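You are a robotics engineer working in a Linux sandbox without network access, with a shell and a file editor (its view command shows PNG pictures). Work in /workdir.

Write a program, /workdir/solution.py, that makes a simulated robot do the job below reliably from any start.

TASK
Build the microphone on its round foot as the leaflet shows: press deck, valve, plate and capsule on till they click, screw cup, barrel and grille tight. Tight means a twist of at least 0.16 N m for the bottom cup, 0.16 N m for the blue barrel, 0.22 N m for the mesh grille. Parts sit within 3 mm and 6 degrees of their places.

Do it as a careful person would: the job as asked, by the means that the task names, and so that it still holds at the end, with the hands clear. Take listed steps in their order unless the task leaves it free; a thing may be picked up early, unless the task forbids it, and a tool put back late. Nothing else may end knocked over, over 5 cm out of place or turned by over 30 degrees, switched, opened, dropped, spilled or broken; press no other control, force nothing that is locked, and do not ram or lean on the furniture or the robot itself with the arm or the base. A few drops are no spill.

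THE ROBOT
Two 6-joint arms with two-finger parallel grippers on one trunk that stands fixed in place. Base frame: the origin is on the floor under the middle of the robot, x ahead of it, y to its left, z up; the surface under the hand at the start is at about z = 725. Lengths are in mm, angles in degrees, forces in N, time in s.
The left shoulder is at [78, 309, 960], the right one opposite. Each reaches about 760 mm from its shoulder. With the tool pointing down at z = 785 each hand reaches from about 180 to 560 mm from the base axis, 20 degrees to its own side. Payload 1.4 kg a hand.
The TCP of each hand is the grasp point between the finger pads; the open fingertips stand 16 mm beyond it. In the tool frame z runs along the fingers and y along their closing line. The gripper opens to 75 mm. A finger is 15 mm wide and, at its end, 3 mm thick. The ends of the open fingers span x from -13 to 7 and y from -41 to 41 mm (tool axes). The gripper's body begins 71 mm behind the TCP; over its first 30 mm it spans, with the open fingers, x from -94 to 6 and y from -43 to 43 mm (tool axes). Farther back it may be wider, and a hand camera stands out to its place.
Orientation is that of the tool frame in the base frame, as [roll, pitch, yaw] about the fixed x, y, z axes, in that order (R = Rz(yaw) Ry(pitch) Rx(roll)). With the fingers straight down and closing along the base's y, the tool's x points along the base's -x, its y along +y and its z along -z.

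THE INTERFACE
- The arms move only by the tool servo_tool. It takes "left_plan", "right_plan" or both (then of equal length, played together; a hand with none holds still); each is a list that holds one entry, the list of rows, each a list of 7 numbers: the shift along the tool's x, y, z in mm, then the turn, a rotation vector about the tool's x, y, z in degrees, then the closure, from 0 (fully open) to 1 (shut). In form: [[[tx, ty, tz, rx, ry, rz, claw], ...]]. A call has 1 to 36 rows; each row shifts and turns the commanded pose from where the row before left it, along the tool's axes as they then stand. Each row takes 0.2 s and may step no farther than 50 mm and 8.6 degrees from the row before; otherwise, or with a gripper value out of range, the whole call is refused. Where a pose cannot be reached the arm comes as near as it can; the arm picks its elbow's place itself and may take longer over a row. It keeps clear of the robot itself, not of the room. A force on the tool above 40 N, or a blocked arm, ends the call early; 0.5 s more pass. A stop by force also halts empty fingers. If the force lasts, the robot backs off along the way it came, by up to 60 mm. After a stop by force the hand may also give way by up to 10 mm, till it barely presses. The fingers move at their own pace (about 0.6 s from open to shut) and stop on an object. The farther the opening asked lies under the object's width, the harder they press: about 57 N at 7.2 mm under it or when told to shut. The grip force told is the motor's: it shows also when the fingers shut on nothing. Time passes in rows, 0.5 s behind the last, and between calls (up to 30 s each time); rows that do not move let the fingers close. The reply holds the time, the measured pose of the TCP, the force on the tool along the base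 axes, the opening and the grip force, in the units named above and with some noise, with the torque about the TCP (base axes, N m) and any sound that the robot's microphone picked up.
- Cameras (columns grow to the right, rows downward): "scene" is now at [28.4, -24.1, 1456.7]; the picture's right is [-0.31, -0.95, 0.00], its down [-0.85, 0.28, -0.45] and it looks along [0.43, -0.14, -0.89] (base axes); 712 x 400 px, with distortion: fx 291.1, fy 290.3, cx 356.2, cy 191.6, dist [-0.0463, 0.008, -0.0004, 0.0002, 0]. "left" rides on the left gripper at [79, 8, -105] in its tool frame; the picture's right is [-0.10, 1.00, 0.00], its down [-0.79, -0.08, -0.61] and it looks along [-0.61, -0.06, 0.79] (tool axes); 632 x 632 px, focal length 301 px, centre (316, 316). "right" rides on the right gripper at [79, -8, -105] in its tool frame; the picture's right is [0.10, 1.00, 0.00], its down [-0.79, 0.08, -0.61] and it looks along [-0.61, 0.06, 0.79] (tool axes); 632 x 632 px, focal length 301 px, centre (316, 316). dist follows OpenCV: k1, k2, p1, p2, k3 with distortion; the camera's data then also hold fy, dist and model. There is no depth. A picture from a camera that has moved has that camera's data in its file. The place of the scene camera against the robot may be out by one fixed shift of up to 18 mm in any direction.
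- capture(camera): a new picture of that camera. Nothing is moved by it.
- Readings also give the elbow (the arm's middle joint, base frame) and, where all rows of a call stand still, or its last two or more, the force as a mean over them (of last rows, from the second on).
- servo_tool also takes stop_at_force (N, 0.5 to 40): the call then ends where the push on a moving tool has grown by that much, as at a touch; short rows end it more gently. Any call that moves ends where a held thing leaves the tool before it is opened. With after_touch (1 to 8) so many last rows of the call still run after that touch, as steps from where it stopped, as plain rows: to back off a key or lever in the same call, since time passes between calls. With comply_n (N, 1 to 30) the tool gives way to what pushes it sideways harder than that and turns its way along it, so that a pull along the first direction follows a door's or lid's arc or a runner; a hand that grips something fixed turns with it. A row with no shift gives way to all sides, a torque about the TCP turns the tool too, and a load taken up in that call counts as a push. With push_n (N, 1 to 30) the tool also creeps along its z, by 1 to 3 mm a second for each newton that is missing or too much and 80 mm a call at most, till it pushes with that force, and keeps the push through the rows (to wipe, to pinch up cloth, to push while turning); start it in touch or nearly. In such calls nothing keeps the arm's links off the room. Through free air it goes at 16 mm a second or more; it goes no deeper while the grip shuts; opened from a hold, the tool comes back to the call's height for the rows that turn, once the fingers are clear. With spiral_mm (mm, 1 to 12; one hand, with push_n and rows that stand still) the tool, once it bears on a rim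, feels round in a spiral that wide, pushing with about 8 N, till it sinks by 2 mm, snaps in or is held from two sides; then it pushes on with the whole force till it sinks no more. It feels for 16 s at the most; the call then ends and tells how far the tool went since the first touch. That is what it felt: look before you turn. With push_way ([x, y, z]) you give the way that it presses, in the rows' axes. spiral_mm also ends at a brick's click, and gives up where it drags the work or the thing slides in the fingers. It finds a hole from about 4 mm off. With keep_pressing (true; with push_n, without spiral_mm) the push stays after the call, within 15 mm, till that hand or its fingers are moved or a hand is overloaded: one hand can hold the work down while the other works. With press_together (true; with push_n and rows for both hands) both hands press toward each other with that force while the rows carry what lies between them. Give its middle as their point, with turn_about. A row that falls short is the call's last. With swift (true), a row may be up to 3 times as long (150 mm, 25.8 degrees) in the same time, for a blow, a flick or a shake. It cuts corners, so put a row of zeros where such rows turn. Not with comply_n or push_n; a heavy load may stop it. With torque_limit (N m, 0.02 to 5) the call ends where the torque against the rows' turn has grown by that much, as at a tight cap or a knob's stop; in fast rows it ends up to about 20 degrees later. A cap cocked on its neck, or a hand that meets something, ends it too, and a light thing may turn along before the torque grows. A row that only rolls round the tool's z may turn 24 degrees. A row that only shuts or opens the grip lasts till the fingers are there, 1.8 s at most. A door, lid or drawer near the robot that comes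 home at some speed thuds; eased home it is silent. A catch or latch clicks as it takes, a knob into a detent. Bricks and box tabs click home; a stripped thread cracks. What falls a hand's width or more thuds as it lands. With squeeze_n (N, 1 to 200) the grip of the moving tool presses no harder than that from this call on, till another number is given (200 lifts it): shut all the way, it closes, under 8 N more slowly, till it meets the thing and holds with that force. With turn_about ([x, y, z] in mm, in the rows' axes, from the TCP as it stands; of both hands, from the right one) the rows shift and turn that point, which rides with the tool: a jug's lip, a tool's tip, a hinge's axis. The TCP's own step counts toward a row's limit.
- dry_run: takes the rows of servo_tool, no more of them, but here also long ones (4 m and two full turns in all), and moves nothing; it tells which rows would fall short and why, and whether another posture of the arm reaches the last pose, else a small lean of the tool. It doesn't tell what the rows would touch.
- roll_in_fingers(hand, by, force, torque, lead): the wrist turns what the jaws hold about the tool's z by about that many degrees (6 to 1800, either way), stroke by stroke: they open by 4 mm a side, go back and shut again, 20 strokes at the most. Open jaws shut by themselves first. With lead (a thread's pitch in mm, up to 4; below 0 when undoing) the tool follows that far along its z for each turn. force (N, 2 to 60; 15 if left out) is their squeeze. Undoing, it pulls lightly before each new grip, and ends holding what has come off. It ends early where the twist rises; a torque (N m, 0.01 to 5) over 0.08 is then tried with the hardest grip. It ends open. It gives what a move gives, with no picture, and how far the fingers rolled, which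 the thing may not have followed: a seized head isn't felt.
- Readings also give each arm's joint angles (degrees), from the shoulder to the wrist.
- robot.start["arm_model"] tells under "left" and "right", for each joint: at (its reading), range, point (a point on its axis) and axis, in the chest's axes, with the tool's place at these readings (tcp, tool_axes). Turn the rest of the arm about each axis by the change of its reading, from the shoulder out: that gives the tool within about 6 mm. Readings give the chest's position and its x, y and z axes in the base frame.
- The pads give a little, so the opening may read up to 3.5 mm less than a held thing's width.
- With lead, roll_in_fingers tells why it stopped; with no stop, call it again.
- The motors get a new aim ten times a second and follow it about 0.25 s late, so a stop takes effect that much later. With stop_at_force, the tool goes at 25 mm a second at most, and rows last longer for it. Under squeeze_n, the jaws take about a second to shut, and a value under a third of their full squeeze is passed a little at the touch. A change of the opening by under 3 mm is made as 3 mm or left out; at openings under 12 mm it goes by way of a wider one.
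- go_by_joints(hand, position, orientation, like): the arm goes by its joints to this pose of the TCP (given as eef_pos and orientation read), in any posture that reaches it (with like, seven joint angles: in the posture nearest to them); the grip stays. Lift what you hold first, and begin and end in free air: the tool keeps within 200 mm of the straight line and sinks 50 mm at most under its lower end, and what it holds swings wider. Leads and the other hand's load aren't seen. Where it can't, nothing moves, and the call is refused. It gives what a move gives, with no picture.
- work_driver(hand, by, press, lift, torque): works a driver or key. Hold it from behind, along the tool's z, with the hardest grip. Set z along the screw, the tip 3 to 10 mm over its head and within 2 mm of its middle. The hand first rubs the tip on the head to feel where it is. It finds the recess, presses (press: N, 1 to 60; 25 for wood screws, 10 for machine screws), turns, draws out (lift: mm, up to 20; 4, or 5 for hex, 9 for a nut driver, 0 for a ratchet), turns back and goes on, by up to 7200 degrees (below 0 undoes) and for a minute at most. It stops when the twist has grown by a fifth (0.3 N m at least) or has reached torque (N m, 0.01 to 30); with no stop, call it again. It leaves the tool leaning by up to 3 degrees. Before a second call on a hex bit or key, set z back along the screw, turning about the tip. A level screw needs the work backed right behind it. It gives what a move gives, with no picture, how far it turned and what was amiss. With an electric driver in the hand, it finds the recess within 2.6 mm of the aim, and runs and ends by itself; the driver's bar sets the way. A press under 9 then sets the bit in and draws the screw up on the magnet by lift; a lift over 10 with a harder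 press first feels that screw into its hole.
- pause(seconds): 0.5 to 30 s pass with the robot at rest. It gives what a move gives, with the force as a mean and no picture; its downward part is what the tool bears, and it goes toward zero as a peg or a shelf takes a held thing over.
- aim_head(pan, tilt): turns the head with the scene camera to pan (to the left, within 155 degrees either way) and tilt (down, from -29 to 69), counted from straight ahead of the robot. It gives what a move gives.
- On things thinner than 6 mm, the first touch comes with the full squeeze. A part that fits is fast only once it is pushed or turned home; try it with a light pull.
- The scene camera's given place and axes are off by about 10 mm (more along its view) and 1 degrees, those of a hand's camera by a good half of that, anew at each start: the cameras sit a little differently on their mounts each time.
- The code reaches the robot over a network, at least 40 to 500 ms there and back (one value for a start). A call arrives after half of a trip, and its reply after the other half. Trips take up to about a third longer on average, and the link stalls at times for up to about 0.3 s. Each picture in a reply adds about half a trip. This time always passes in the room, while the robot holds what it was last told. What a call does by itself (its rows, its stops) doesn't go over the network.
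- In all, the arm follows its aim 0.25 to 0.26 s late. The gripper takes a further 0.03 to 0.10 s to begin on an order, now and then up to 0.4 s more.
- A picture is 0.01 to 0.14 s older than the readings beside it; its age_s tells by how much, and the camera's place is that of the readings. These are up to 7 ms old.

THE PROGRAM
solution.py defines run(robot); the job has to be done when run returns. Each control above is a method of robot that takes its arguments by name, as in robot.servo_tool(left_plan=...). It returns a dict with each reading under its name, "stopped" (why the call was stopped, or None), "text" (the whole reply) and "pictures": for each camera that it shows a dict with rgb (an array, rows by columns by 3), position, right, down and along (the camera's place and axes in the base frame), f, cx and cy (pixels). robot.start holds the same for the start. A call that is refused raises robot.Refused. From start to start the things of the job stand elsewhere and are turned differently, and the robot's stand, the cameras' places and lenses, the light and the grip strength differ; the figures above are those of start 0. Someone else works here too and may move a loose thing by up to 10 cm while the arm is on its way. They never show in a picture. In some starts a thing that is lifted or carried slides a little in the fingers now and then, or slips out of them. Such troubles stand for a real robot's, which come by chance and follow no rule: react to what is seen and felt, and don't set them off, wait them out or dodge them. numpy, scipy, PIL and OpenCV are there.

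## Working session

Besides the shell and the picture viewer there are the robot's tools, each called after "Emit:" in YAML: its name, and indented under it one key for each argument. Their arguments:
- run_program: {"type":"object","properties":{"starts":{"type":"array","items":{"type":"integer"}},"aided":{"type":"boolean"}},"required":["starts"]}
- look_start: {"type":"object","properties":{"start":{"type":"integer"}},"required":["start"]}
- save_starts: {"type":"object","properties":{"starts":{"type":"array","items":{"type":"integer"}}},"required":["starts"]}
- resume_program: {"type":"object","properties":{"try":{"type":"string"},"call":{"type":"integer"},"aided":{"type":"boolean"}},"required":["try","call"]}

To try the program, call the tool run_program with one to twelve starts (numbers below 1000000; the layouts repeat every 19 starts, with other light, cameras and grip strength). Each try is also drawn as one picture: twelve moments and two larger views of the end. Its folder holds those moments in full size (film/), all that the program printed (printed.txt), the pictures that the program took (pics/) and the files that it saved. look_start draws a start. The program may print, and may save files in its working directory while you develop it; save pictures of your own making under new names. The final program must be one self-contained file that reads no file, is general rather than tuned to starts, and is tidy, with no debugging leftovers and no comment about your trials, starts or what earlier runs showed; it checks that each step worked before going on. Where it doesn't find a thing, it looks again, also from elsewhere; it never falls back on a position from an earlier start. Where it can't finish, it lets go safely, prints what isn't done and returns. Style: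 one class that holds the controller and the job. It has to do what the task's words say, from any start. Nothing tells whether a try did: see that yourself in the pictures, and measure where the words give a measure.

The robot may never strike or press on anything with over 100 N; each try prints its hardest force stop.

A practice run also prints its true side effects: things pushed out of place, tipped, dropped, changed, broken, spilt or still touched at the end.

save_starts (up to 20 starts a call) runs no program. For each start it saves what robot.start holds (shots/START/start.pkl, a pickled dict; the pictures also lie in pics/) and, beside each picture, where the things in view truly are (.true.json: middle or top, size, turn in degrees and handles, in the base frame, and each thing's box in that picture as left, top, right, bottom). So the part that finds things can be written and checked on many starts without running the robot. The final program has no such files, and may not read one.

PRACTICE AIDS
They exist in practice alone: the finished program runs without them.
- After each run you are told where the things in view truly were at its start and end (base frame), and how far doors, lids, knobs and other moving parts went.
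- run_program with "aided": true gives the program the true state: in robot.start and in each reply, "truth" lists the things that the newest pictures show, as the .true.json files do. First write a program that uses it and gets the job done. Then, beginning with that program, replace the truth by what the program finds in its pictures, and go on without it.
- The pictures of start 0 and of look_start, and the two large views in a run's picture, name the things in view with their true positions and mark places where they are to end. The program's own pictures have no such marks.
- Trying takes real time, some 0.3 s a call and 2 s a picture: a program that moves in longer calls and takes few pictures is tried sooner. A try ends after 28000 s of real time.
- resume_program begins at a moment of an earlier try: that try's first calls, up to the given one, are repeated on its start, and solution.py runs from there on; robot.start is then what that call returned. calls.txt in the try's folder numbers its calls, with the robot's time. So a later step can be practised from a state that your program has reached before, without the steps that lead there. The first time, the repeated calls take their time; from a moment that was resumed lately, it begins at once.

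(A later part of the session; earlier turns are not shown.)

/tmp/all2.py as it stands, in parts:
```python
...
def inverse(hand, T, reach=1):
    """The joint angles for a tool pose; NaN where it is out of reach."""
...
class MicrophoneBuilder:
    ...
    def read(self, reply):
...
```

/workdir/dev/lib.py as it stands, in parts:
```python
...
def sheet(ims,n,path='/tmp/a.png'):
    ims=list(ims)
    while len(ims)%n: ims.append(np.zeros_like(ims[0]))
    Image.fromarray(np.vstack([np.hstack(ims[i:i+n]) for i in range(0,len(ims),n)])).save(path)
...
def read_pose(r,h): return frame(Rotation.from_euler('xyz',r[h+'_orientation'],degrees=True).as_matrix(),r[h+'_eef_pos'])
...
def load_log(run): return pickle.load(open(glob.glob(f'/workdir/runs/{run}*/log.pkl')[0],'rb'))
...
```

```bash
cd /workdir; cat dev/tail.py dev/build.py dev/show.sh dev/ed.py dev/lib.py /tmp/j_mech.py /tmp/j_v.py; ls runs | tail -20
```

```text
# ================================================================ development only
import pickle, time, zlib, base64, traceback
np.set_printoptions(precision=2, suppress=True, linewidth=220)
STD = {'stopped', 'text', 'time', 'chest position', 'chest axes', 'head pan, tilt', 'truth', 'pictures', 'taken', 'stops so far'}
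FULL={'foot':'round microphone foot','cup':'bottom cup','transformer':'copper transformer','deck':'valve deck','valve':'slim glass valve','barrel':'blue barrel','plate':'capsule plate','capsule':'gold capsule','ring':'red trim ring','grille':'mesh grille','windscreen':'yellow windscreen','card':'green circuit card','board':'microphone parts board'}
HEIGHT=dict(foot=49,cup=28,transformer=22,deck=30,valve=42,barrel=108,plate=23,capsule=40,ring=9,grille=66,windscreen=54,card=60,board=24)
STATE = None


class Rec:
    def __init__(s, r):
        s.r = r; s.start = r.start; s.Refused = r.Refused; s.log = [('start', {}, r.start, None)]
        s.truth = {t['name']: t for t in r.start.get('truth', [])}; s.b = None; s.base = 0; s.notes = []; s.marks = {}; s.t = r.start.get('time', 0)
    def n(s): return s.base + len(s.log) - 1
    def __getattr__(s, n):
        def f(**k):
            st = s.b.dump(n == 'capture') if s.b else None
            o = getattr(s.r, n)(**k); s.log.append((n, k, o, st)); s.t = o.get('time', s.t)
            for t in o.get('truth', []): s.truth[t['name']] = t
            ex = {a: b for a, b in o.items() if a not in STD and not a.startswith(('left_', 'right_')) and 'joints allow' not in a}
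            if ex or o['stopped']: print('   !', s.n(), n, o.get('time'), ex or o['stopped'])
            return o
        return f
    def save(s):
        pickle.dump(s.log, open('log.pkl', 'wb')); pickle.dump(s.marks, open('marks.pkl', 'wb'))


class Dev(MicrophoneBuilder):
    def dump(s, full=True):
        import copy
        d = dict(arms={h: dict(vars(a)) for h, a in s.arms.items()})
        if full:
            d.update(cov=s.cov, things={n: dict({k: v for k, v in vars(t).items() if k not in ('shape', 'skin', 'hull', 'middle', 'radius', 'height')}) for n, t in s.things.items()},
                     rest={k: v for k, v in vars(s).items() if k not in ('robot', 'arms', 'things', 'cov', 'reply', 'views')})
        return copy.deepcopy(d)
    def load(s, d):
        for h, a in d['arms'].items(): vars(s.arms[h]).update(a)
        s.cov = d['cov'].copy(); s.things = {n: Record(**t, **vars(model_of(n))) for n, t in d['things'].items()}; vars(s).update(d['rest'])
    def mark(s, tag):
        r = s.robot; r.marks[tag] = dict(s.dump(), call=r.n(), reply={k: v for k, v in s.reply.items() if k not in ('pictures', 'arm_model')}, truth=dict(r.truth))
        print(f'== {tag} call {r.n()} t {r.t}'); s.last_mark = tag
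    def true_pose(s, n):
        t = s.robot.truth[FULL[n]]
        R = turn('z', t['yaw'] + (90 if n == 'board' else 0)) @ turn('x', t['tilt'])
        if n == 'barrel' and t['tilt'] > 60: R = turn('z', t['yaw']) @ turn('y', 90)
        return frame(R, t['centre']) @ rise(-HEIGHT[n] / 2)
    def init_from_truth(s, views):
        off = s.things['board'].pose @ inv(s.true_pose('board'))
        print('board', gap(s.true_pose('board'), s.things['board'].pose)[:3])
        for n in PARTS:
            if FULL[n] not in s.robot.truth: print('NO TRUTH', n); continue
            T = off @ s.true_pose(n)
            s.set_thing(n, T, level_spread(T, UP * HEIGHT[n] / 2, [3, 3, .7], [.5, .5, 3] if T[2, 2] > .99 else 3))
        for v in views:
            s.revisit(v)
            for n in PARTS:
                if n in s.things and length(s.middle(n) - s.camera(v)[:3, 3]) < 380: MicrophoneBuilder.observe(s, v, n, .4)
        for h in HANDS: s.fade_drift(h, 0)
    def tr(s, *names):
        for n in names:
            t = s.robot.truth.get(FULL[n])
            if t: print('   truth', n, t['centre'], 'yaw', t['yaw'], 'tilt', t['tilt'], t['foot_top_z'], {k: v for k, v in t.items() if k not in ('name', 'centre', 'yaw', 'tilt', 'foot_top_z', 'size', 'box')}, '| est', apply(s.pose(n), UP * HEIGHT[n] / 2), 'tilt %.1f' % lean(s.pose(n)[:3, 2]))
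    def rel(s, n, tag=''):
        X = inv(s.seat(n)) @ s.pose(n); h = s.things[n].holder
        print('   rel', tag, n, X[:3, 3], 'tilt', X[:2, 2] / RAD, 't', s.robot.t, *(['F', s.arms[h].force, s.reply[h + '_torque'], 'w', s.arms[h].width] if h in HANDS else []))
    def compare(s, view, name, *a):
        view.last = MicrophoneBuilder.compare(s, view, name, *a); return view.last
    def observe(s, view, name, *a, **k):
        X0 = inv(s.camera(view)) @ s.pose(name) if name not in HANDS else None
        r = MicrophoneBuilder.observe(s, view, name, *a, **k)
        if view.last is not None and hasattr(view, 'notes'):
            d = length(apply(inv(s.camera(view)) @ s.pose(name) - X0, s.things[name].middle)) if X0 is not None else 0
            view.notes.append(f"{name[:5]} {view.last.score:.2f}/{view.last.surprise:.0f}/{d:.1f}{'' if r else '!'}")
        return r
    def mind_slide(s, view, name):
        p = s.things[name].pose; MicrophoneBuilder.mind_slide(s, view, name); d = gap(p, s.things[name].pose)
        if np.abs(d).max() > 1e-6: print('   SLIDE', name, apply(s.things[name].pose - p, s.things[name].middle), d[3:] / RAD)
    def photograph(s, hand):
        v = MicrophoneBuilder.photograph(s, hand); v.notes = s.robot.notes = []; return v
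    def look(s, hand, *names, **k):
        r = MicrophoneBuilder.look(s, hand, *names, **k)
        print('   look', s.robot.n(), hand[0], ' '.join(s.robot.notes)); return r
    def find(s, name, views):
        r = MicrophoneBuilder.find(s, name, views); t = s.robot.truth.get(FULL.get(name))
        s.finds = getattr(s, 'finds', []) + [f"{name[:4]}{s.last_score * 100:.0f}{'' if r else '!'}" + (lambda e: f" E{e:.0f}" if e > 9 else '')(length(apply(s.true_pose('board') @ inv(s.pose('board')), s.middle(name)) - t['centre']) if t and FULL['board'] in s.robot.truth else 0)]
        if name == 'stand' or len(views) < 12: print('   found', ' '.join(s.finds)); s.finds = []
        return r
    def reconsider(s, view, name):
        p, f = s.pose(name), view.found.get(name, 0); r = MicrophoneBuilder.reconsider(s, view, name)
        if r or not f or (s.rival[1] or 0) > f + .07: print('   reconsider', name, r, 'was %.2f' % f, 'rival', np.array(s.rival, float), 'shift', apply(s.pose(name) - p, s.things[name].middle), 'turn %.0f' % lean(p[:3, 2], s.pose(name)[:3, 2]))
        return r
    def check_pins(s, view): r = MicrophoneBuilder.check_pins(s, view); print('   pins %.2f' % s.pins, r); return r
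    def settle(s, hand, T, within, point=np.zeros(3), tries=6, dipping=False):
        n = s.robot.n(); m0 = s.corrections(hand, T, point, dipping)[1]; r = MicrophoneBuilder.settle(s, hand, T, within, point, tries, dipping)
        print(f'   settle {hand[0]} {s.robot.n() - n} calls miss {m0:.2f} -> {s.corrections(hand, T, point, dipping)[1]:.2f}', apply(T - s.tool(hand), point), 't', s.robot.t); return r
    def held(s, tag, hand):
        if s.arms[hand].held in PARTS and s.arms[hand].held != 'foot' and 'foot' in s.fitted: s.rel(s.arms[hand].held, tag)
    def dip(s, hand, *a): r = MicrophoneBuilder.dip(s, hand, *a); s.held('dipped', hand); return r
    def wiggle(s, hand): s.held('pre-wiggle', hand); MicrophoneBuilder.wiggle(s, hand); s.held('wiggled', hand)
    def enter(s, name): MicrophoneBuilder.enter(s, name); s.rel(name, 'entered')
    def lean_on(s, hand, f, *a):
        r = MicrophoneBuilder.lean_on(s, hand, f, *a)
        if f > 5: s.held(f'lean {f}', hand)
        return r
    def stroke_done(s, name, turned):
        s.rel(name, f'stroke {turned:.0f}')
        if name != 'cup': s.robot.capture(camera=OTHER[s.things[name].holder]); s.tr(name, 'foot')
    def feel_in(s, hand, f): s.held('pre-feel', hand); MicrophoneBuilder.feel_in(s, hand, f); s.held(f'felt {f}', hand)
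    def release(s, name): MicrophoneBuilder.release(s, name); s.rel(name, 'left'); s.tr(name, 'foot')
    def grip(s, hand, *a, **k):
        r = MicrophoneBuilder.grip(s, hand, *a, **k); print('   grip', hand[0], a, r, s.reply[hand + '_gripper_force'], 't', s.robot.t); return r
    def plan(s, name, *a, **k):
        t = time.process_time(); p, to = MicrophoneBuilder.plan(s, name, *a, **k); X = s.pose(name) @ p.grasp
        print(f'   plan {name} {time.process_time() - t:.1f}s {p.hand} rank {p.kind[1]:.0f} slant {p.slant:.0f} steep {lean(-X[:3, 2]):.0f} open {p.opening:.0f} cost {p.cost:.0f}',
              'fit' if to is None else f'-> {"up" if to[2, 2] > .9 else "LIE"} {to[0, 3]:.0f},{to[1, 3]:.0f}')
        return p, to
    def watch(s, hand, target, *a, **k):
        t = time.process_time(); r = MicrophoneBuilder.watch(s, hand, target, *a, **k); ray = target - apply(s.tool(hand), MOUNTS[hand][:3, 3])
        print(f'   watch {hand} {r} {time.process_time() - t:.1f}s dist {length(ray):.0f} slope {lean(ray) - 90:.0f} bearing {heading(ray):.0f} q', s.arms[hand].q); return r


LINES, real, LOUD, LIMIT = [], print, ('CRASH', 'TROUBLE', '>'), 1200
def run(robot):
    global print
    print = lambda *a, **k: LINES.append(' '.join(map(str, a)))
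    robot = Rec(robot)
    try:
        if STATE:
            d = pickle.loads(zlib.decompress(base64.b64decode(STATE)))
            robot.start = dict(d['reply']); robot.base = d['call']; robot.truth = dict(d['truth']); robot.t = d['reply']['time']
        b = Dev(robot)
        if STATE: b.load(d)
        robot.b = b
        job(b)
    except Exception:
        print('CRASH', ' < '.join(f'{f.name}:{f.lineno}' for f in traceback.extract_tb(__import__('sys').exc_info()[2])[::-1]), repr(__import__('sys').exc_info()[1]))
    finally:
        print('> last mark', list(robot.marks)[-1:]); robot.save(); print = real; open('full.txt', 'w').write('\n'.join(LINES))
        print('\n'.join(l[:200] for l in LINES if l.startswith(LOUD))[-LIMIT:])

"""build.py final | build.py JOBFILE [RUN MARK]"""
import sys,glob,pickle,zlib,base64
src=''.join(open(f).read() for f in sorted(glob.glob('/workdir/src/[a-y]_*.py')))
if sys.argv[1]=='final': src+=open('/workdir/src/z_run.py').read()
else:
    tail=open('/workdir/dev/tail.py').read()
    if len(sys.argv)>2:
        d=pickle.load(open(glob.glob(f'/workdir/runs/{sys.argv[2]}*/marks.pkl')[0],'rb'))[sys.argv[3]]
        tail=tail.replace('STATE = None','STATE = '+repr(base64.b64encode(zlib.compress(pickle.dumps(d))).decode())); print('resume at call',d['call'])
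    src+=tail+open(sys.argv[1]).read()
open('/workdir/solution.py','w').write(src); compile(src,'solution.py','exec'); print('built',src.count('\n'),'lines')
#!/bin/bash
# show.sh RUN FROMMARK [TOMARK] [exclude-regex]
sed -n "/^== $2/,/^== ${3:-NOPE}/p" runs/$1*/full.txt | grep -v "${4:-^   look\|settle\|truth foot}" | sed 's/; the commanded pose is now the measured one//; s/the \(left\|right\) tool went since the first touch/went/; s/stopped in row \([0-9]*\) (\(left\|right\) hand)/row\1/g; s/  */ /g' | cut -c1-${W:-170}
def sub(f,a,b):
    f='/workdir/src/'+f if '/' not in f else f
    s=open(f).read(); assert a in s,(f,a); assert s.count(a)==1,('ambiguous',f,a); open(f,'w').write(s.replace(a,b,1))
def between(f,a,z,b):
    f='/workdir/src/'+f if '/' not in f else f
    s=open(f).read(); i=s.index(a); j=s.index(z,i) if z else len(s); open(f,'w').write(s[:i]+b+s[j:])
"""loads the sources into one namespace for offline work"""
import glob,pickle,sys,time
from PIL import Image
_src=''.join(open(_f).read() for _f in sorted(glob.glob('/workdir/src/[a-y]_*.py')))
import os; _p=f'/tmp/all{os.getpid()%7}.py'; open(_p,'w').write(_src); exec(compile(_src,_p,'exec'))
np.set_printoptions(precision=2, suppress=True, linewidth=200)
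def sheet(ims,n,path='/tmp/a.png'):
    ims=list(ims)
    while len(ims)%n: ims.append(np.zeros_like(ims[0]))
    Image.fromarray(np.vstack([np.hstack(ims[i:i+n]) for i in range(0,len(ims),n)])).save(path)
def zoom(v,items,c,r,out=400,gamma=0.7,text='',blockers=()):
    z=out/(2*r); o=np.array(c)-r
    M=np.array([[z,0,(.5-o[0])*z-.5],[0,z,(.5-o[1])*z-.5]])
    im=cv2.warpAffine((255*(v.rgb/255.)**gamma).astype(np.uint8),M,(out,out),flags=cv2.INTER_CUBIC)
    for k,(sh,T) in enumerate(items):
        P,D,W=visible_edges(v,sh,T,[b for j,b in enumerate(items) if j!=k]+list(blockers))
        for u in (project(v,apply(T,P))-o+.5)*z-.5:
            if 0<=u[0]<out-1 and 0<=u[1]<out-1: im[int(u[1]+.5):int(u[1]+.5)+1+(z>3),int(u[0]+.5):int(u[0]+.5)+1+(z>3)]=[(255,0,255),(0,255,0),(0,255,255)][k%3]
    im=np.ascontiguousarray(im[::-1,::-1])
    if text: cv2.putText(im,text,(3,14),0,.45,(0,0,0),3); cv2.putText(im,text,(3,14),0,.45,(255,255,0),1)
    return im
def view_of(pic): return make_view(pic['rgb'],pic['f'],np.array([pic['cx'],pic['cy']])-.5)
def read_pose(r,h): return frame(Rotation.from_euler('xyz',r[h+'_orientation'],degrees=True).as_matrix(),r[h+'_eef_pos'])
FULL={'foot':'round microphone foot','cup':'bottom cup','transformer':'copper transformer','deck':'valve deck','valve':'slim glass valve','barrel':'blue barrel','plate':'capsule plate','capsule':'gold capsule','ring':'red trim ring','grille':'mesh grille','windscreen':'yellow windscreen','card':'green circuit card','board':'microphone parts board'}
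HEIGHT=dict(foot=49,cup=28,transformer=22,deck=30,valve=42,barrel=108,plate=23,capsule=40,ring=9,grille=66,windscreen=54,card=60,board=24)
import json
def truth_of(s):
    d={}
    for c in ['scene','left','right']:
        for t in json.load(open(f'/workdir/shots/{s}/pics/000_{c}.true.json'))['things']: d.setdefault(t['name'],t)
    return {n:d[f] for n,f in FULL.items() if f in d}
def true_pose(n,t):
    R=turn('z',t['yaw']+(90 if n in('board','barrel') else 0))@turn('x',t['tilt'])
    return frame(R,t['centre'])@rise(-HEIGHT[n]/2)
def survey_of(s,cls=None):
    f=sorted(glob.glob(f'/workdir/runs/0[01][0-9]_start{s}/log.pkl')); f=[x for x in f if x.split('/')[-2][:3] in('008','009','010')][0]
    L=pickle.load(open(f,'rb'))
    class R: start=L[0][2]
    b=(cls or MicrophoneBuilder)(R); views=[]; T={}
    for n,k,o,st in L:
        for t in o.get('truth',[]): T[t['name']]=t
        if n=='capture': views.append(b.view_of(k['camera'],o['pictures'][k['camera']]))
        else: b.read(o)
        if len(views)==8: break
    return b,views,{n:T[f] for n,f in FULL.items() if f in T}
def true_pose2(n,t):
    if n=='barrel' and t['tilt']>60: return frame(turn('z',t['yaw'])@turn('y',90),t['centre'])@rise(-54)
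    return true_pose(n,t)
SURV=[s for s in range(19) if glob.glob(f'/workdir/runs/008_start{s}')+glob.glob(f'/workdir/runs/009_start{s}')+glob.glob(f'/workdir/runs/010_start{s}')]
def plot(series,w=300,h=300,title='',lim=None,dots=False):
    im=np.full((h,w,3),255,np.uint8); P=np.vstack(series); lo,hi=(P.min(0),P.max(0)) if lim is None else map(np.array,lim)
    f=lambda p:((np.array(p)-lo)/(hi-lo+1e-9)*[w-20,-(h-20)]+[10,h-10])
    for a in (0,1):
        st=10**np.floor(np.log10((hi-lo)[a]+1e-9)); st=st/2 if (hi-lo)[a]/st<3 else st
        for v in np.arange(np.ceil(lo[a]/st)*st,hi[a]+1e-9,st):
            p0,p1=lo.astype(float).copy(),hi.astype(float).copy(); p0[a]=p1[a]=v
            cv2.line(im,tuple(f(p0).astype(int)),tuple(f(p1).astype(int)),(215,215,215),1); cv2.putText(im,f'{v:g}'[:5],tuple((f(p0)+[1,-1]).astype(int)),0,.3,(90,90,90),1)
    C=[(255,0,0),(0,150,0),(0,0,255),(200,120,0),(200,0,200),(0,170,170),(0,0,0),(130,130,130),(120,60,0),(100,100,255)]
    for k,s in enumerate(series):
        if dots:
            for p in f(s): cv2.circle(im,tuple(p.astype(int)),2,C[k%10],-1)
        else: cv2.polylines(im,[(f(s)*16).astype(np.int32)],False,C[k%10],1,cv2.LINE_AA,4)
    cv2.putText(im,title,(30,12),0,.42,(0,0,0),1); return im
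def load_log(run): return pickle.load(open(glob.glob(f'/workdir/runs/{run}*/log.pkl')[0],'rb'))
def state_at(L,c,base=0):
    """builder with the state just before capture c, and the view"""
    n,k,o,st=L[c-base]
    prev=[x for x in L[:c-base] if 'left_eef_pos' in x[2]]
    b=MicrophoneBuilder.__new__(MicrophoneBuilder); b.arms={h:Record(**a) for h,a in st['arms'].items()}
    b.cov=st['cov'].copy(); b.things={n:Record(**t,**vars(model_of(n))) for n,t in st['things'].items()}; vars(b).update(st['rest'])
    v=b.view_of(k['camera'],o['pictures'][k['camera']]); return b,v,o
def shot(L,c,name,mm=40,out=450,over=(),base=0,dz=0,gamma=.7):
    b,v,o=state_at(L,c,base); back=inv(b.camera(v)); p=apply(back,b.middle(name)+UP*dz)
    return zoom(v,[(b.things[n].shape,back@b.pose(n)) for n in over],project(v,p),mm*v.focal/p[2],out,gamma,text=str(c))
def surveyed(s,cls=None):
    st=pickle.load(open(f'/tmp/surv{s}.pkl','rb')); cls=cls or MicrophoneBuilder
    b=cls.__new__(cls); b.arms={h:Record(**a) for h,a in st['arms'].items()}; b.cov=st['cov']; b.fitted=[]; b.fallen=set()
    b.things={'board':Record(slot=st['board'][1],pose=st['board'][0],holder=None,lost=False,**vars(model_of('board')))}
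    views=[]
    for h,q,rgb,f,c in st['views']:
        v=make_view(rgb,f,c); v.hand,v.q,v.grippers=h,q,{k:gripper(75.) for k in HANDS}; views.append(v)
    return b,views,st['T']
def survey_of(s,cls=None):
    f=sorted(glob.glob(f'/workdir/runs/0[01][0-9]_start{s}/log.pkl')); f=[x for x in f if x.split('/')[-2][:3] in('008','009','010','014')][0]
    L=pickle.load(open(f,'rb'))
    class R: start=L[0][2]
    b=(cls or MicrophoneBuilder)(R); views=[]; T={}
    for n,k,o,st in L:
        for t in o.get('truth',[]): T[t['name']]=t
        if n=='capture': views.append(b.view_of(k['camera'],o['pictures'][k['camera']]))
        else: b.read(o)
        if len(views)==8: break
    return b,views,{n:T[f] for n,f in FULL.items() if f in T}
SURV=list(range(16))+[17]
def tries(b, f, name, *a):
    for k in range(3):
        try:
            if b.things[name].lost: b.locate(name)
            return f(*a)
        except RuntimeError as e:
            print('TROUBLE', e)
            if any(arm.held for arm in b.arms.values()) or k == 2: raise
def job(b):
    if not STATE:
        b.survey(); b.mark('surveyed')
    if 'foot' not in b.fitted:
        for n in b.choose_site(): tries(b, b.fetch, n, n, True); b.tr(n)
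        print('site', b.site)
        while 'foot' not in b.fitted: tries(b, b.place_foot, 'foot')
        b.tr('foot'); b.mark('foot')
    for name in list(PARTS)[1:]:
        if name in b.fitted: continue
        if b.things[name].holder not in HANDS: tries(b, b.fetch, name, name); b.tr(name); b.mark(name + '_held')
        b.fit(name); b.fitted.append(name); b.mark(name + '_done')
LOUD = ('CRASH', 'TROUBLE', '>', '   rel', '   !', '   truth', '   SL'); LIMIT = 3500
def job(b):
    for n in ('cup', 'deck'):
        P = inv(b.pose('foot')) @ b.pose(n); z = {'cup': 40.4, 'deck': 68.4}[n]
        b.set_thing(n, rise(z) @ spin(heading(P[:3, 0])), spread(.15, [.2, .2, 2]), 'foot')
    name = 'valve'; part, thing = PARTS[name], b.things[name]; hand = thing.holder
    b.bring(name); b.mark('brought')
    b.look_at_work(name); b.line(hand, b.tool_at_seat(name, part.entry + 6), step=10); b.look_at_work(name); b.tr('valve', 'deck')
    b.dip(hand, frame(p=(1.5, 1, 0)) @ b.tool_at_seat(name, part.entry + 2), thing.pose[:3, 3], 1.5); b.look_at_work(name); b.tr('valve', 'deck'); b.mark('dipped')
    way = b.tool(hand)[:3, :3].T @ -UP
    b.read(b.robot.servo_tool(**{hand + '_plan': [[[0, 0, 0, 0, 0, 0, 1]] * 2]}, push_n=20, spiral_mm=4, push_way=way.tolist()))
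    print('>', b.reply['text'][-420:]); b.rel(name, 'spiral'); b.look_at_work(name); b.rel(name, 'seen'); b.tr('valve', 'deck', 'foot')
014_start12
014_start17
014_start6
015_start0
015_start11
015_start14
015_start5
015_start6
015_start8
016_start3
016_start8
017_start19
017_start24
017_start27
017_start31
018_start31
019_start19
019_start24
019_start27
019_start31
```

View /workdir/start0/pics/000_scene.png

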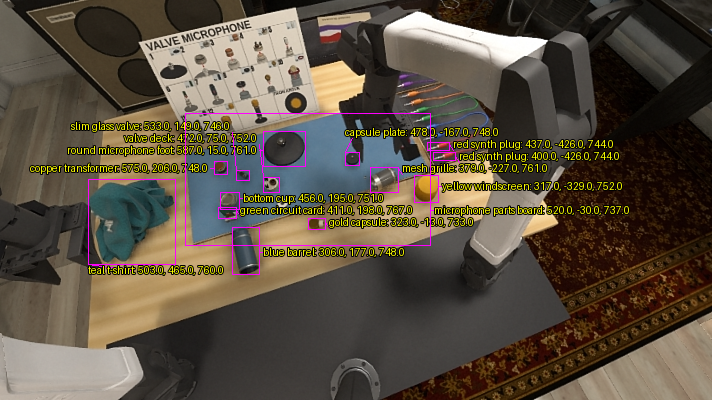

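```bash
cd /workdir; W=200 dev/show.sh 019_start31 cup_held transformer_held NONE | head -70; ls runs/019_start31 runs/019_start31/film
```

```text
== cup_held call 52 t 134.5
 watch right True 1.8s dist 321 slope 8 bearing 88 q [-11.01 30.42 31.88 44.49 65.6 -66.03]
 look 55 l left 0.80/10/0.0 grill 0.60/43/0.0! foot 0.83/11/3.7 cup 0.58/1/0.5
 look 56 r right 0.79/0/0.0 grill 0.52/64/0.0! plate 0.67/6/3.1 foot 0.59/7/3.0 cup 0.43/3/0.4
 look 58 l left 0.82/9/0.0 grill 0.59/49/0.0! foot 0.85/15/0.9 cup 0.58/1/0.1
 look 59 r right 0.76/0/0.0 grill 0.33/12/0.0! plate 0.69/1/0.2 foot 0.58/1/0.3 cup 0.48/4/0.4
 settle l 8 calls miss 3.70 -> 1.02 [-1.44 1.8 -2.65] t 165.8
 rel dipped cup [ 4.18 1.33 10.47] tilt [-0.55 0.74] t 167.9 F [-0.2 0.9 -0.4] [0.08, -0.04, 0.01] w 46.2
 rel pre-feel cup [3.8 0.7 8.11] tilt [-0.43 0.46] t 170.5 F [ 3.2 -2.1 9.1] [0.1, 0.02, -0.07] w 46.2
 ! 70 servo_tool 187.7 {'went': [0.2, 0.2, -0.1]}
 rel felt 6 cup [3.37 0.96 7.81] tilt [0.29 0.96] t 187.7 F [-1. 1.2 6.2] [0.09, 0.02, -0.01] w 46.2
 look 72 l left 0.80/8/0.0 grill 0.58/60/0.0! foot 0.78/11/1.0 cup 0.57/1/0.1
 look 73 r right 0.75/1/0.0 grill 0.34/19/0.0! plate 0.69/1/0.2 foot 0.57/1/0.2 cup 0.36/8/0.7
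 look 75 l left 0.80/7/0.0 grill 0.59/56/0.0! foot 0.79/5/0.1 cup 0.57/1/0.1
 look 76 r right 0.77/1/0.0 grill 0.38/26/0.0! plate 0.69/1/0.1 foot 0.58/0/0.1 cup 0.41/6/0.3
 settle l 7 calls miss 15.55 -> 0.80 [-0.42 -0.71 0.22] t 207.8
 rel dipped cup [-0.8 -0.56 3.59] tilt [0.35 0.13] t 209.8 F [1. 1.8 4.2] [-0.39, 0.0, 0.01] w 46.2
 rel entered cup [-0.1 -0.59 3.37] tilt [0.63 0.71] t 211.9 F [-2.3 4.5 4. ] [-0.38, -0.07, 0.09] w 46.2
 rel pre-wiggle cup [-1.47 1.1 2.7 ] tilt [1.21 1.39] t 215.4 F [-4.2 2.7 4.4] [0.02, -0.19, 0.06] w 46.2
 rel wiggled cup [-1.43 1.11 2.67] tilt [1.62 1.94] t 220.1 F [-4.9 1.9 6.4] [0.23, -0.18, 0.0] w 46.2
 rel stroke 149 cup [ 1.03 -1.79 2.15] tilt [-1.99 -0.76] t 227.8 F [-0.9 -0.2 3.1] [-0.71, -0.28, 0.09] w 46.2
 grip l (59,) 59.2 0.0 t 230.7
 settle l 1 calls miss 12.13 -> 1.08 [-1. -0.26 0.44] t 238.4
 grip l (0,) 45.6 60.2 t 240.3
 rel stroke 297 cup [ 1.12 -1.74 1.61] tilt [-1.58 -0.53] t 248.5 F [-0.8 -0.9 2.2] [-0.74, -0.34, 0.06] w 45.6
 grip l (59,) 58.8 0.1 t 251.4
 settle l 1 calls miss 11.33 -> 0.87 [-0.69 0.03 -0.76] t 259.1
 grip l (0,) 45.9 59.4 t 261.0
 rel stroke 447 cup [ 0.9 -2.01 2.3 ] tilt [-1.75 -0.81] t 269.1 F [ 0.1 -2.2 3.3] [-0.08, 0.07, 0.06] w 45.9
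 grip l (59,) 58.8 0.0 t 272.0
 settle l 2 calls miss 11.53 -> 0.81 [ 0.39 -0.67 0.31] t 281.4
 grip l (0,) 46.2 60.0 t 283.3
 rel stroke 597 cup [ 0.06 -2.88 0.69] tilt [-1.51 -0.6 ] t 290.6 F [ 0.9 -2.4 2.7] [0.01, 0.04, 0.09] w 46.2
 grip l (59,) 59.2 0.1 t 293.4
 settle l 2 calls miss 10.42 -> 1.26 [ 0.55 -1.09 -0.45] t 302.9
 grip l (0,) 46.2 59.6 t 304.9
 ! 120 servo_tool 312.7 {'row23': 'the torque grew by the amount asked'}
 rel stroke 742 cup [ 0.78 -3.08 0.56] tilt [-1.26 -0.45] t 312.7 F [-0.4 0.9 -0.1] [0.59, 0.26, -0.03] w 46.2
 grip l (59,) 59.2 0.0 t 315.3
 grip l (59,) 59.2 0.0 t 316.5
 look 125 l left 0.82/5/0.0 foot 0.80/10/2.0 cup 0.58/17/4.0
 look 126 r right 0.80/0/0.0 grill 0.34/13/0.0! plate 0.68/2/0.4 foot 0.61/2/0.2 cup 0.50/4/1.2
 rel left cup [ 0.38 -1.06 2.63] tilt [-0.12 0.51] t 318.7
 truth cup [285.0, -23.0, 781.0] yaw 68.0 tilt 0 [767.0, 795.0] {} | est [283.19 -28.16 781.96] tilt 0.4
 truth foot [285.0, -23.0, 749.0] yaw 44.0 tilt 0 [725.0, 774.0] {} | est [282.97 -29.22 749.44] tilt 0.2
== cup_done call 126 t 318.7
 plan transformer 4.4s left rank 0 slant 30 steep 30 open 50 cost 29 -> up 250,340
 look 129 l left 0.76/1/0.0 deck 0.62/25/1.8 trans 0.80/6/1.4
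 look 131 l left 0.81/1/0.0 deck 0.37/10/0.0! trans 0.79/9/1.0
 settle l 0 calls miss 1.87 -> 1.87 [ 1.59 -0.22 -1.37] t 341.0
 settle l 4 calls miss 5.71 -> 0.76 [-0.27 0.09 1.01] t 349.8
 grip l (0, 200) 26.5 60.2 t 351.7
 look 140 l left 0.75/7/0.0 deck 0.63/19/1.4 trans 0.85/6/2.3
 look 142 l left 0.83/6/0.0 trans 0.81/2/0.9
 settle l 1 calls miss 4.39 -> 1.94 [1.67 0.79 0.86] t 366.1
 ! 146 servo_tool 369.9 {'row1': 'the force on the tool passed its limit at 40 N (the readings are from after the stop)'}
 grip l (43.8,) 43.5 0.1 t 369.9
 look 148 l left 0.85/1/0.0 trans 0.78/2/1.7
 plan transformer 2.0s left rank 1 slant 0 steep 0 open 50 cost 14 fit
 look 151 l left 0.91/0/0.0 barre 0.49/34/0.0! trans 0.68/0/1.1
 look 153 l left 0.90/0/0.0 barre 0.54/42/0.0! trans 0.70/0/0.4
 settle l 1 calls miss 3.01 -> 2.18 [ 2.17 -0.16 0.11] t 390.0
 settle l 3 calls miss 1.66 -> 1.31 [-0.54 0.22 1.67] t 397.1
 grip l (0, 200) 26.5 60.6 t 398.5
 look 162 l left 0.81/11/0.0 barre 0.49/22/2.6 trans 0.80/0/0.2
 truth transformer [252.0, 342.0, 791.0] yaw 50.0 tilt 1 [779.0, 802.0] {} | est [249.67 337.75 790.8 ] tilt 0.3
== transformer_held call 162 t 401.0
runs/019_start31:
calls.txt
film
film.png
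full.txt
log.pkl
marks.pkl
pics
printed.txt
solution.py

runs/019_start31/film:
00_0s.png
01_27s.png
02_85s.png
03_114s.png
04_147s.png
05_198s.png
06_250s.png
07_319s.png
08_401s.png
09_511s.png
10_634s.png
11_796s.png
```

```bash
cd /workdir; cat > /tmp/q1.py <<'E'
exec(open('/workdir/dev/lib.py').read())
L=load_log('019_start31')
h='left'
for c in range(57,71):
    n,k,o,st=L[c]
    if n=='capture': continue
    nx=L[c+1][3]['arms'][h]
    m=inverse(h,read_pose(o,h),np.inf)
    print(c,'aim',nx['aim'],'mot',m,'aim-mot',nx['aim']-m,'way',nx['way'], np.array(o[h+'_eef_pos']))
print(L[70][2]['text'])
E
OMP_NUM_THREADS=1 python /tmp/q1.py
```

```text
57 aim [-51.1   44.1   -2.62  46.51  -1.55 -40.8 ] mot [-51.4   43.39  -1.89  47.3   -1.07 -41.41] aim-mot [ 0.3   0.72 -0.73 -0.79 -0.49  0.62] way [ 1.  1. -1. -1. -1.  1.] [282.3 -30.1 794.1]
60 aim [-51.1   44.1   -2.62  45.71  -2.21 -40.8 ] mot [-51.36  43.35  -1.94  46.61  -1.05 -41.16] aim-mot [ 0.25  0.75 -0.68 -0.9  -1.15  0.36] way [ 1.  1. -1. -1. -1.  1.] [284.7 -32.3 794.2]
61 aim [-51.1   44.1   -2.62  47.34  -2.31 -40.8 ] mot [-51.37  43.51  -2.16  45.98  -1.38 -41.17] aim-mot [ 0.26  0.59 -0.47  1.37 -0.93  0.38] way [ 1.  1. -1.  1. -1.  1.] [286.1 -35.7 793.8]
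62 aim [-51.1   44.1   -2.62  47.5   -2.31 -40.8 ] mot [-51.34  43.46  -2.08  46.6   -1.55 -41.16] aim-mot [ 0.24  0.64 -0.55  0.91 -0.76  0.37] way [ 1.  1. -1.  1. -1.  1.] [284.  -33.6 794.2]
63 aim [-51.1   44.1   -2.62  47.66  -2.31 -40.8 ] mot [-51.36  43.49  -2.14  46.62  -1.55 -41.18] aim-mot [ 0.26  0.61 -0.49  1.03 -0.76  0.38] way [ 1.  1. -1.  1. -1.  1.] [284.  -33.8 794.2]
64 aim [-51.1   44.1   -2.62  47.8   -2.31 -40.8 ] mot [-51.36  43.48  -2.14  46.64  -1.55 -41.18] aim-mot [ 0.26  0.62 -0.48  1.16 -0.76  0.38] way [ 1.  1. -1.  1. -1.  1.] [284.  -33.8 794.3]
65 aim [-51.1   44.1   -2.62  46.31  -2.31 -40.8 ] mot [-51.33  43.51  -2.15  47.4   -1.57 -41.15] aim-mot [ 0.23  0.59 -0.47 -1.08 -0.74  0.36] way [ 1.  1. -1. -1. -1.  1.] [282.1 -31.2 794.5]
66 aim [-51.1   44.1   -2.62  45.94  -2.31 -40.8 ] mot [-51.3   43.43  -2.07  47.11  -1.59 -41.12] aim-mot [ 0.2   0.67 -0.56 -1.17 -0.72  0.33] way [ 1.  1. -1. -1. -1.  1.] [282.8 -31.8 794.6]
67 aim [-51.1   44.86  -2.62  45.94  -2.31 -40.8 ] mot [-51.29  43.55  -2.21  46.58  -1.77 -41.21] aim-mot [ 0.19  1.32 -0.42 -0.64 -0.55  0.42] way [ 1.  1. -1. -1. -1.  1.] [284.2 -34.3 794.2]
68 aim [-52.42  45.15   0.22  43.95  -0.24 -42.15] mot [-51.31  43.65  -2.26  46.1   -1.8  -41.23] aim-mot [-1.11  1.49  2.48 -2.15  1.55 -0.92] way [-1.  1.  1. -1.  1. -1.] [285.3 -36.  793.5]
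69 aim [-52.42  45.15   0.22  43.95  -0.24 -42.15] mot [-51.81  43.77  -1.92  45.74  -1.35 -41.62] aim-mot [-0.61  1.37  2.14 -1.79  1.1  -0.53] way [-1.  1.  1. -1.  1. -1.] [282.7 -36.7 791.1]
70 aim [-52.46  40.49  -0.75  46.15  -0.19 -42.09] mot [-51.34  44.6   -3.2   47.09  -1.73 -41.07] aim-mot [-1.12 -4.11  2.45 -0.94  1.54 -1.03] way [-1. -1.  1. -1.  1. -1.] [284.6 -35.1 790.8]
time: 187.7
left_eef_pos: [284.6, -35.1, 790.8]
left_orientation: [-177.7, 0.0, 169.7]
left_force: [-1.0, 1.2, 6.2]
left_mean force: [0.32, 0.31, 6.51]
left_torque: [0.09, 0.02, -0.01]
left_gripper_width: 46.2
left_gripper_force: 60.3
left_joint angles: [51.3, 44.6, 0.0, 86.8, 47.0, 88.3, 41.1]
left_elbow: [188.0, 140.0, 1147.9]
right_eef_pos: [335.8, -217.9, 832.0]
right_orientation: [122.5, 43.2, -160.6]
right_force: [-1.1, 1.0, 0.7]
right_mean force: [-1.31, 1.44, 0.86]
right_torque: [-0.07, 0.02, 0.01]
right_gripper_width: 75.1
right_gripper_force: 0.0
right_joint angles: [-11.5, 30.7, 0.0, 121.5, 44.4, 24.2, -66.1]
right_elbow: [212.0, -331.1, 1187.0]
left joints allow a turn about the tool's z of: [160.0, -70.0]
the left tool went since the first touch: [0.2, 0.2, -0.1]
chest position: [-0.2, 0.1, 959.8]
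chest axes: [[1.0, 0.0, 0.0001], [0.0, 1.0, 0.0], [-0.0001, 0.0, 1.0]]
head pan, tilt: [-5.8, 59.8]
```

```bash
cd /workdir; cat > /tmp/q1.py <<'E'
exec(open('/workdir/dev/lib.py').read())
L=load_log(sys.argv[1])
h=sys.argv[2]
base=int(sys.argv[5]) if len(sys.argv)>5 else 0
for c in range(int(sys.argv[3]),int(sys.argv[4])):
    n,k,o,st=L[c-base]
    if n=='capture': continue
    nx=st['arms'][h]
    m=inverse(h,read_pose(o,h),np.inf)
    print(c,len(k.get(h+'_plan',[[]])[0]),'aim',nx['aim'],'mot',m,'d',nx['aim']-m, np.array(o[h+'_eef_pos']), np.array(o[h+'_force']))
E
OMP_NUM_THREADS=1 python /tmp/q1.py 019_start31 left 57 71 | sed 's/  */ /g'
```

```text
57 6 aim [-51.1 44.1 -2.62 46.51 -1.55 -40.8 ] mot [-51.4 43.39 -1.89 47.3 -1.07 -41.41] d [ 0.3 0.72 -0.73 -0.79 -0.49 0.62] [282.3 -30.1 794.1] [-3.3 3. -0.5]
60 3 aim [-51.1 44.1 -2.62 45.79 -1.84 -40.8 ] mot [-51.36 43.35 -1.94 46.61 -1.05 -41.16] d [ 0.25 0.75 -0.68 -0.82 -0.79 0.36] [284.7 -32.3 794.2] [-2.6 3. 0.2]
61 3 aim [-51.1 44.1 -2.62 45.71 -2.21 -40.8 ] mot [-51.37 43.51 -2.16 45.98 -1.38 -41.17] d [ 0.26 0.59 -0.47 -0.27 -0.82 0.38] [286.1 -35.7 793.8] [-1.6 1.8 -1.2]
62 3 aim [-51.1 44.1 -2.62 47.34 -2.31 -40.8 ] mot [-51.34 43.46 -2.08 46.6 -1.55 -41.16] d [ 0.24 0.64 -0.55 0.75 -0.76 0.37] [284. -33.6 794.2] [-2.2 1.2 -0.7]
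63 3 aim [-51.1 44.1 -2.62 47.5 -2.31 -40.8 ] mot [-51.36 43.49 -2.14 46.62 -1.55 -41.18] d [ 0.26 0.61 -0.49 0.88 -0.76 0.38] [284. -33.8 794.2] [-1.8 1. -0.9]
64 3 aim [-51.1 44.1 -2.62 47.66 -2.31 -40.8 ] mot [-51.36 43.48 -2.14 46.64 -1.55 -41.18] d [ 0.26 0.62 -0.48 1.02 -0.76 0.38] [284. -33.8 794.3] [-0.8 -0.5 -0.8]
65 3 aim [-51.1 44.1 -2.62 47.8 -2.31 -40.8 ] mot [-51.33 43.51 -2.15 47.4 -1.57 -41.15] d [ 0.23 0.59 -0.47 0.4 -0.74 0.36] [282.1 -31.2 794.5] [-2.6 2. -1.3]
66 3 aim [-51.1 44.1 -2.62 46.31 -2.31 -40.8 ] mot [-51.3 43.43 -2.07 47.11 -1.59 -41.12] d [ 0.2 0.67 -0.56 -0.8 -0.72 0.33] [282.8 -31.8 794.6] [-3.3 2.9 -1. ]
67 3 aim [-51.1 44.1 -2.62 45.94 -2.31 -40.8 ] mot [-51.29 43.55 -2.21 46.58 -1.77 -41.21] d [ 0.19 0.56 -0.42 -0.64 -0.55 0.42] [284.2 -34.3 794.2] [-1.9 1.1 -0.3]
68 5 aim [-51.1 44.86 -2.62 45.94 -2.31 -40.8 ] mot [-51.31 43.65 -2.26 46.1 -1.8 -41.23] d [ 0.21 1.21 -0.37 -0.16 -0.52 0.43] [285.3 -36. 793.5] [-0.2 0.9 -0.4]
69 8 aim [-52.42 45.15 0.22 43.95 -0.24 -42.15] mot [-51.81 43.77 -1.92 45.74 -1.35 -41.62] d [-0.61 1.37 2.14 -1.79 1.1 -0.53] [282.7 -36.7 791.1] [ 3.2 -2.1 9.1]
70 2 aim [-52.42 45.15 0.22 43.95 -0.24 -42.15] mot [-51.34 44.6 -3.2 47.09 -1.73 -41.07] d [-1.08 0.54 3.42 -3.14 1.49 -1.08] [284.6 -35.1 790.8] [-1. 1.2 6.2]
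```

```bash
cd /workdir; for r in 019_start19 019_start24; do echo "#### $r"; W=150 dev/show.sh $r deck_done NOPE "truth foot" | head -42; done
```

```text
#### 019_start19
== deck_done call 217 t 449.2
 plan valve 0.4s left rank 2 slant -52 steep 40 open 40 cost 43 fit
 look 219 l left 0.85/0/0.0 valve 0.36/12/2.9
 reconsider valve True was 0.36 rival [0.23 0.46] shift [ 4.62 3.44 -0.12] turn 176
 pins 0.96 True
 plan valve 0.5s left rank 2 slant -52 steep 39 open 40 cost 41 fit
 look 221 l left 0.87/0/0.0 valve 0.37/4/3.2
 pins 1.77 False
 look 223 l left 0.93/4/0.0 valve 0.42/3/2.1
 pins 2.84 False
 settle l 2 calls miss 3.25 -> 2.17 [ 0.71 -1.33 2.23] t 469.3
 settle l 1 calls miss 1.32 -> 0.99 [ 0.33 -0.92 0.22] t 472.3
 grip l (0, 40) 16.6 33.7 t 474.6
 look 231 l left 0.79/17/0.0 valve 0.40/5/2.0
 truth valve [541.0, 142.0, 789.0] yaw 129.0 tilt 90 [778.0, 800.0] {} | est [539.92 138.9 792.13] tilt 91.2
== valve_held call 231 t 476.7
 watch right True 0.4s dist 278 slope 21 bearing 109 q [ 13.77 24.18 12.74 51.65 36.95 -58.93]
 look 234 l left 0.65/8/0.0 barre 0.87/9/2.1 foot 0.90/3/1.5 cup 0.88/8/0.5 deck 0.51/31/0.0! valve 0.36/3/0.6
 look 235 r right 0.77/1/0.0 grill 0.81/2/0.8 foot 0.66/3/1.1 cup 0.60/1/0.2 deck 0.47/4/0.2 valve 0.38/7/2.8
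 look 237 l left 0.65/6/0.0 barre 0.81/8/1.0 foot 0.94/2/0.4 cup 0.79/21/0.3 deck 0.48/36/0.0! valve 0.38/4/0.3
 look 238 r right 0.78/1/0.0 grill 0.86/3/0.3 foot 0.65/7/0.3 cup 0.60/1/0.1 deck 0.45/4/0.2 valve 0.34/17/0.9
 settle l 6 calls miss 3.18 -> 0.55 [-0.78 -0.11 -1.81] t 498.7
 rel dipped valve [-0.54 -0.71 6.52] tilt [-0.03 -0.51] t 500.4 F [0.7 5.7 8.3] [0.14, -0.01, -0.04] w 16.6
 rel pre-feel valve [0.28 1.21 6.03] tilt [-1.33 -2.77] t 502.6 F [-1.1 5.8 9.3] [0.1, -0.07, -0.08] w 16.6
 ! 247 servo_tool 519.5 {'went': [3.1, -1.5, -2.6]}
 rel felt 6 valve [ 0. -0.96 3.03] tilt [-6.89 -5.35] t 519.5 F [-6.2 4. 7.3] [0.02, 0.2, -0.05] w 16.6
 SLIDE foot [3.3 0.71 0.13] [-0.03 -0.08 0. ]
 look 249 l left 0.62/8/0.0 barre 0.82/11/2.0 foot 0.92/34/0.0! foot 0.95/1/3.4 cup 0.74/31/0.0! deck 0.46/17/1.0 valve 0.39/4/0.1
 SLIDE foot [-2.79 -1.07 -1.12] [0.25 0.06 0. ]
 look 250 r right 0.80/1/0.0 grill 0.85/1/0.1 foot 0.63/27/0.0! foot 0.63/1/3.2 cup 0.60/1/0.5 deck 0.45/33/0.0! valve 0.31/33/0.0!
 look 252 l left 0.68/3/0.0 barre 0.84/26/0.0! foot 0.84/6/1.2 cup 0.70/13/0.5 deck 0.49/16/0.3 valve 0.32/9/0.1
 look 253 r right 0.80/1/0.0 grill 0.80/1/0.1 foot 0.64/1/0.2 cup 0.62/2/0.2 deck 0.44/8/0.3 valve 0.34/2/0.2
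 settle l 8 calls miss 52.84 -> 10.22 [10.91 3.25 5.22] t 537.9
 rel dipped valve [ 5.72 13.28 -0.59] tilt [-2.4 -2.57] t 539.6 F [ 3.5 -6.4 8.3] [-0.13, -0.26, 0.06] w 16.6
 rel entered valve [-19.75 -19.79 -5.64] tilt [ 0.7 -0.49] t 542.4 F [-2.7 0.4 0.3] [-0.01, 0.06, 0.04] w 16.6
 rel pre-wiggle valve [-24.89 -32.86 -48.2 ] tilt [-1.19 0.23] t 546.8 F [-5.3 2.4 2.6] [0.03, -0.08, -0.03] w 16.6
 rel wiggled valve [-20.83 -34.26 -48.6 ] tilt [-2.43 0.22] t 551.1 F [-7.5 1.2 3. ] [0.04, -0.11, 0.0] w 16.6
 grip l (29.8,) 29.5 0.0 t 555.0
 grip l (29.8,) 29.5 0.1 t 555.9
 ! 270 servo_tool 556.8 {'left hand out of reach, approached as far as the arm can': 'row 1 (row 1: joint 4 at its end (1 is at the shoulder); short b
 look 271 l left 0.78/2/0.0 plate 0.75/13/2.9 foot 0.13/10/0.0! cup 0.20/26/0.0! deck 0.19/23/0.0! valve 0.19/9/0.0!
 look 272 r right 0.70/5/0.0 grill 0.84/1/0.1 foot 0.15/6/0.0! cup 0.15/8/0.0! deck 0.17/29/0.0! valve 0.22/13/0.0!
#### 019_start24
== deck_done call 304 t 533.0
 plan valve 18.0s left rank 2 slant 112 steep 20 open 40 cost 36 -> LIE 300,139
 look 306 l left 0.88/2/0.0 valve 0.43/8/2.0
 pins 1.56 False
 look 308 l left 0.88/1/0.0 valve 0.48/4/2.6
 pins 2.63 False
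 settle l 2 calls miss 7.31 -> 1.36 [-0.07 -1.36 -0.04] t 565.2
 settle l 6 calls miss 7.36 -> 2.59 [-2.25 0.99 1.17] t 574.1
 grip l (0, 40) 16.7 38.0 t 575.6
 look 321 l left 0.82/5/0.0 valve 0.47/2/0.6
 look 323 l left 0.79/3/0.0 barre 0.53/13/1.9 rack 0.87/2/0.2 valve 0.46/0/0.3
 settle l 2 calls miss 5.01 -> 1.19 [1.05 0.17 0.78] t 586.3
 grip l (33.8,) 33.1 0.0 t 589.2
 look 330 l left 0.74/7/0.0 barre 0.54/9/1.2 rack 0.83/2/0.3 valve 0.44/7/7.3
 pins 3.52 False
 plan valve 0.8s left rank 1 slant 68 steep 23 open 40 cost 25 fit
 look 332 l left 0.79/1/0.0 barre 0.48/8/0.7 card 0.67/19/1.9 rack 0.73/3/0.5 valve 0.40/6/0.8
 pins 4.32 False
 look 334 l left 0.56/3/0.0! barre 0.40/11/0.0! rack 0.70/5/0.9 valve 0.36/5/1.0
 pins 5.56 False
 settle l 1 calls miss 11.30 -> 1.08 [-0.4 0.99 0.18] t 602.9
 settle l 5 calls miss 1.46 -> 1.55 [-0.36 0.82 -1.8 ] t 610.4
 grip l (0, 40) 16.7 38.5 t 611.8
 look 345 l left 0.76/14/0.0 card 0.69/9/0.4 barre 0.48/6/0.4 rack 0.73/0/0.1 valve 0.35/12/3.6
 truth valve [307.0, 116.0, 782.0] yaw -150.0 tilt 90 [769.0, 794.0] {} | est [307.7 117.16 782.3 ] tilt 89.6
== valve_held call 345 t 613.8
 watch right True 0.4s dist 204 slope 6 bearing 99 q [ 17.77 47.94 6. 55.52 70.38 -43.21]
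 look 348 l left 0.67/18/0.0 foot 0.76/3/1.7 cup 0.55/1/0.1 deck 0.43/7/0.5 valve 0.32/2/0.4
 look 349 r right 0.81/0/0.0 plate 0.55/10/2.2 foot 0.63/7/1.3 cup 0.54/4/0.4 deck 0.46/5/0.4 valve 0.35/2/0.2
 SLIDE foot [-0.11 0.34 -0.07] [-0.12 0.02 -0. ]
 look 351 l left 0.68/23/0.0 foot 0.64/14/1.6 foot 0.73/1/0.3 cup 0.50/7/0.2 deck 0.49/7/0.4 valve 0.32/5/0.2
 look 352 r right 0.81/0/0.0 plate 0.56/2/0.2 foot 0.65/2/0.4 cup 0.54/3/0.1 deck 0.45/1/0.1 valve 0.40/3/0.2
 ! 359 servo_tool 636.0 {'row3': 'the arm was blocked'}
 settle l 8 calls miss 25.20 -> 22.49 [-7.4 6.78 -3.81] t 637.1
 rel dipped valve [ 4.32 -8.62 8.27] tilt [-0.77 1.1 ] t 638.7 F [-1.6 0.6 4.1] [-0.06, 0.0, 0.04] w 16.3
 rel pre-feel valve [ 3.56 -7.31 8.81] tilt [-1.27 2.31] t 641.1 F [ 0.1 -0.3 4. ] [0.0, 0.02, 0.03] w 16.3
 ! 363 servo_tool 649.6 {'went': [9.1, -2.2, -8.0], 'row2': 'it sank and bears again, or is held from two sides'}
 rel felt 6 valve [ 10.7 -16.27 1.58] tilt [-1.8 6.01] t 649.6 F [-0.3 -0.1 1.5] [0.07, 0.06, 0.04] w 16.3
 rel entered valve [ 10.7 -16.27 1.58] tilt [-1.8 6.01] t 649.6 F [-0.3 -0.1 1.5] [0.07, 0.06, 0.04] w 16.3
 rel pre-wiggle valve [ 4.33 -5.02 7.99] tilt [-1.21 1.55] t 652.6 F [ 1.4 -1.4 4.2] [-0.05, 0.01, -0.03] w 16.3
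 rel wiggled valve [ 4.32 -4.98 8.29] tilt [-1.38 1.89] t 656.8 F [ 1.4 -0.7 4. ] [-0.04, -0.01, -0.03] w 16.3
 grip l (29.8,) 29.6 0.1 t 658.9
```

```bash
cd /workdir; OMP_NUM_THREADS=1 python /tmp/q1.py 019_start24 left 346 362 | sed 's/  */ /g'; cat > /tmp/q2.py <<'E'
exec(open('/workdir/dev/lib.py').read())
L=load_log('019_start24')
ims=[cv2.resize(L[c][2]['pictures'][L[c][1]['camera']]['rgb'][::-1,::-1],(500,500),interpolation=cv2.INTER_AREA) for c in (351,352)]
sheet(ims,2)
E
OMP_NUM_THREADS=1 python /tmp/q2.py
```

```text
346 20 aim [-45.18 1.73 70.75 -46.59 -21.17 12.03] mot [-44.8 6.23 69.19 -48.21 -20.43 11.41] d [-0.38 -4.5 1.56 1.62 -0.75 0.62] [277.3 13.9 855.6] [ 1.5 -1.3 -1. ]
347 0 aim [-45.18 1.73 70.75 -46.59 -21.17 12.03] mot [-44.82 6.24 69.28 -48.41 -20.52 11.41] d [-0.36 -4.51 1.46 1.82 -0.65 0.62] [276.9 13.8 855.7] [ 2.4 -1.8 -0.7]
350 5 aim [-45.66 9.22 71.12 -51.94 -19.23 12.26] mot [-45.16 11.88 69.25 -55.15 -20.02 11.69] d [-0.5 -2.66 1.87 3.21 0.78 0.57] [281. 8.9 844.6] [0.5 1.7 4.2]
353 3 aim [-45.66 9.22 71.12 -48.26 -20.54 13.04] mot [-45.17 11.93 69.26 -55.1 -20.35 12.39] d [-0.49 -2.71 1.86 6.83 -0.19 0.65] [280.4 8.8 844.2] [0.1 1.2 3.2]
354 3 aim [-45.66 9.22 71.12 -45.56 -20.54 13.04] mot [-45.14 11.95 69.28 -55.03 -20.42 12.62] d [-0.52 -2.73 1.84 9.47 -0.12 0.43] [280.3 9.1 843.8] [0.6 0.9 5.2]
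355 3 aim [-45.66 9.22 71.12 -42.86 -20.54 13.04] mot [-45.05 11.79 69.13 -54.37 -20.61 12.94] d [-0.61 -2.57 2. 11.5 0.07 0.11] [280.3 9.5 843.4] [-0.7 0.4 5.4]
356 3 aim [-45.66 9.22 71.12 -40.16 -19.35 13.04] mot [-45.12 11.49 68.89 -53.35 -20.26 13. ] d [-0.54 -2.27 2.24 13.19 0.91 0.04] [280.6 10. 842.9] [-0.3 1.3 6. ]
357 3 aim [-45.66 9.22 71.12 -37.46 -20.52 13.04] mot [-45.09 11.15 68.55 -51.94 -20.49 13.12] d [-0.57 -1.94 2.57 14.48 -0.03 -0.07] [279.8 10.3 842.1] [0.7 0.4 6.7]
358 3 aim [-45.66 9.22 71.12 -34.76 -20.52 13.04] mot [-45.12 10.94 68.31 -51.06 -20.39 13.2 ] d [-0.54 -1.73 2.82 16.3 -0.13 -0.16] [279.8 10.5 841.7] [1.2 1.2 8.5]
359 3 aim [-45.66 9.22 72.62 -36.28 -19.33 11.15] mot [-45.05 11.13 68.6 -52.82 -20.07 11.52] d [-0.61 -1.91 4.02 16.54 0.74 -0.38] [281.3 9.2 844.7] [-0.9 -0.1 0.6]
360 3 aim [-45.05 11.13 68.6 -49.64 -20.91 13.06] mot [-45.15 11.04 68.61 -52.66 -20.41 12.71] d [ 0.1 0.09 -0.01 3.02 -0.5 0.35] [280.6 8.9 844.8] [0.7 0.1 0. ]
361 5 aim [-45.05 12.2 68.6 -49.64 -20.91 13.06] mot [-45.13 11.01 68.58 -52.5 -20.39 12.81] d [ 0.08 1.19 0.02 2.86 -0.52 0.25] [280.7 9.1 844.6] [-1.6 0.6 4.1]
```

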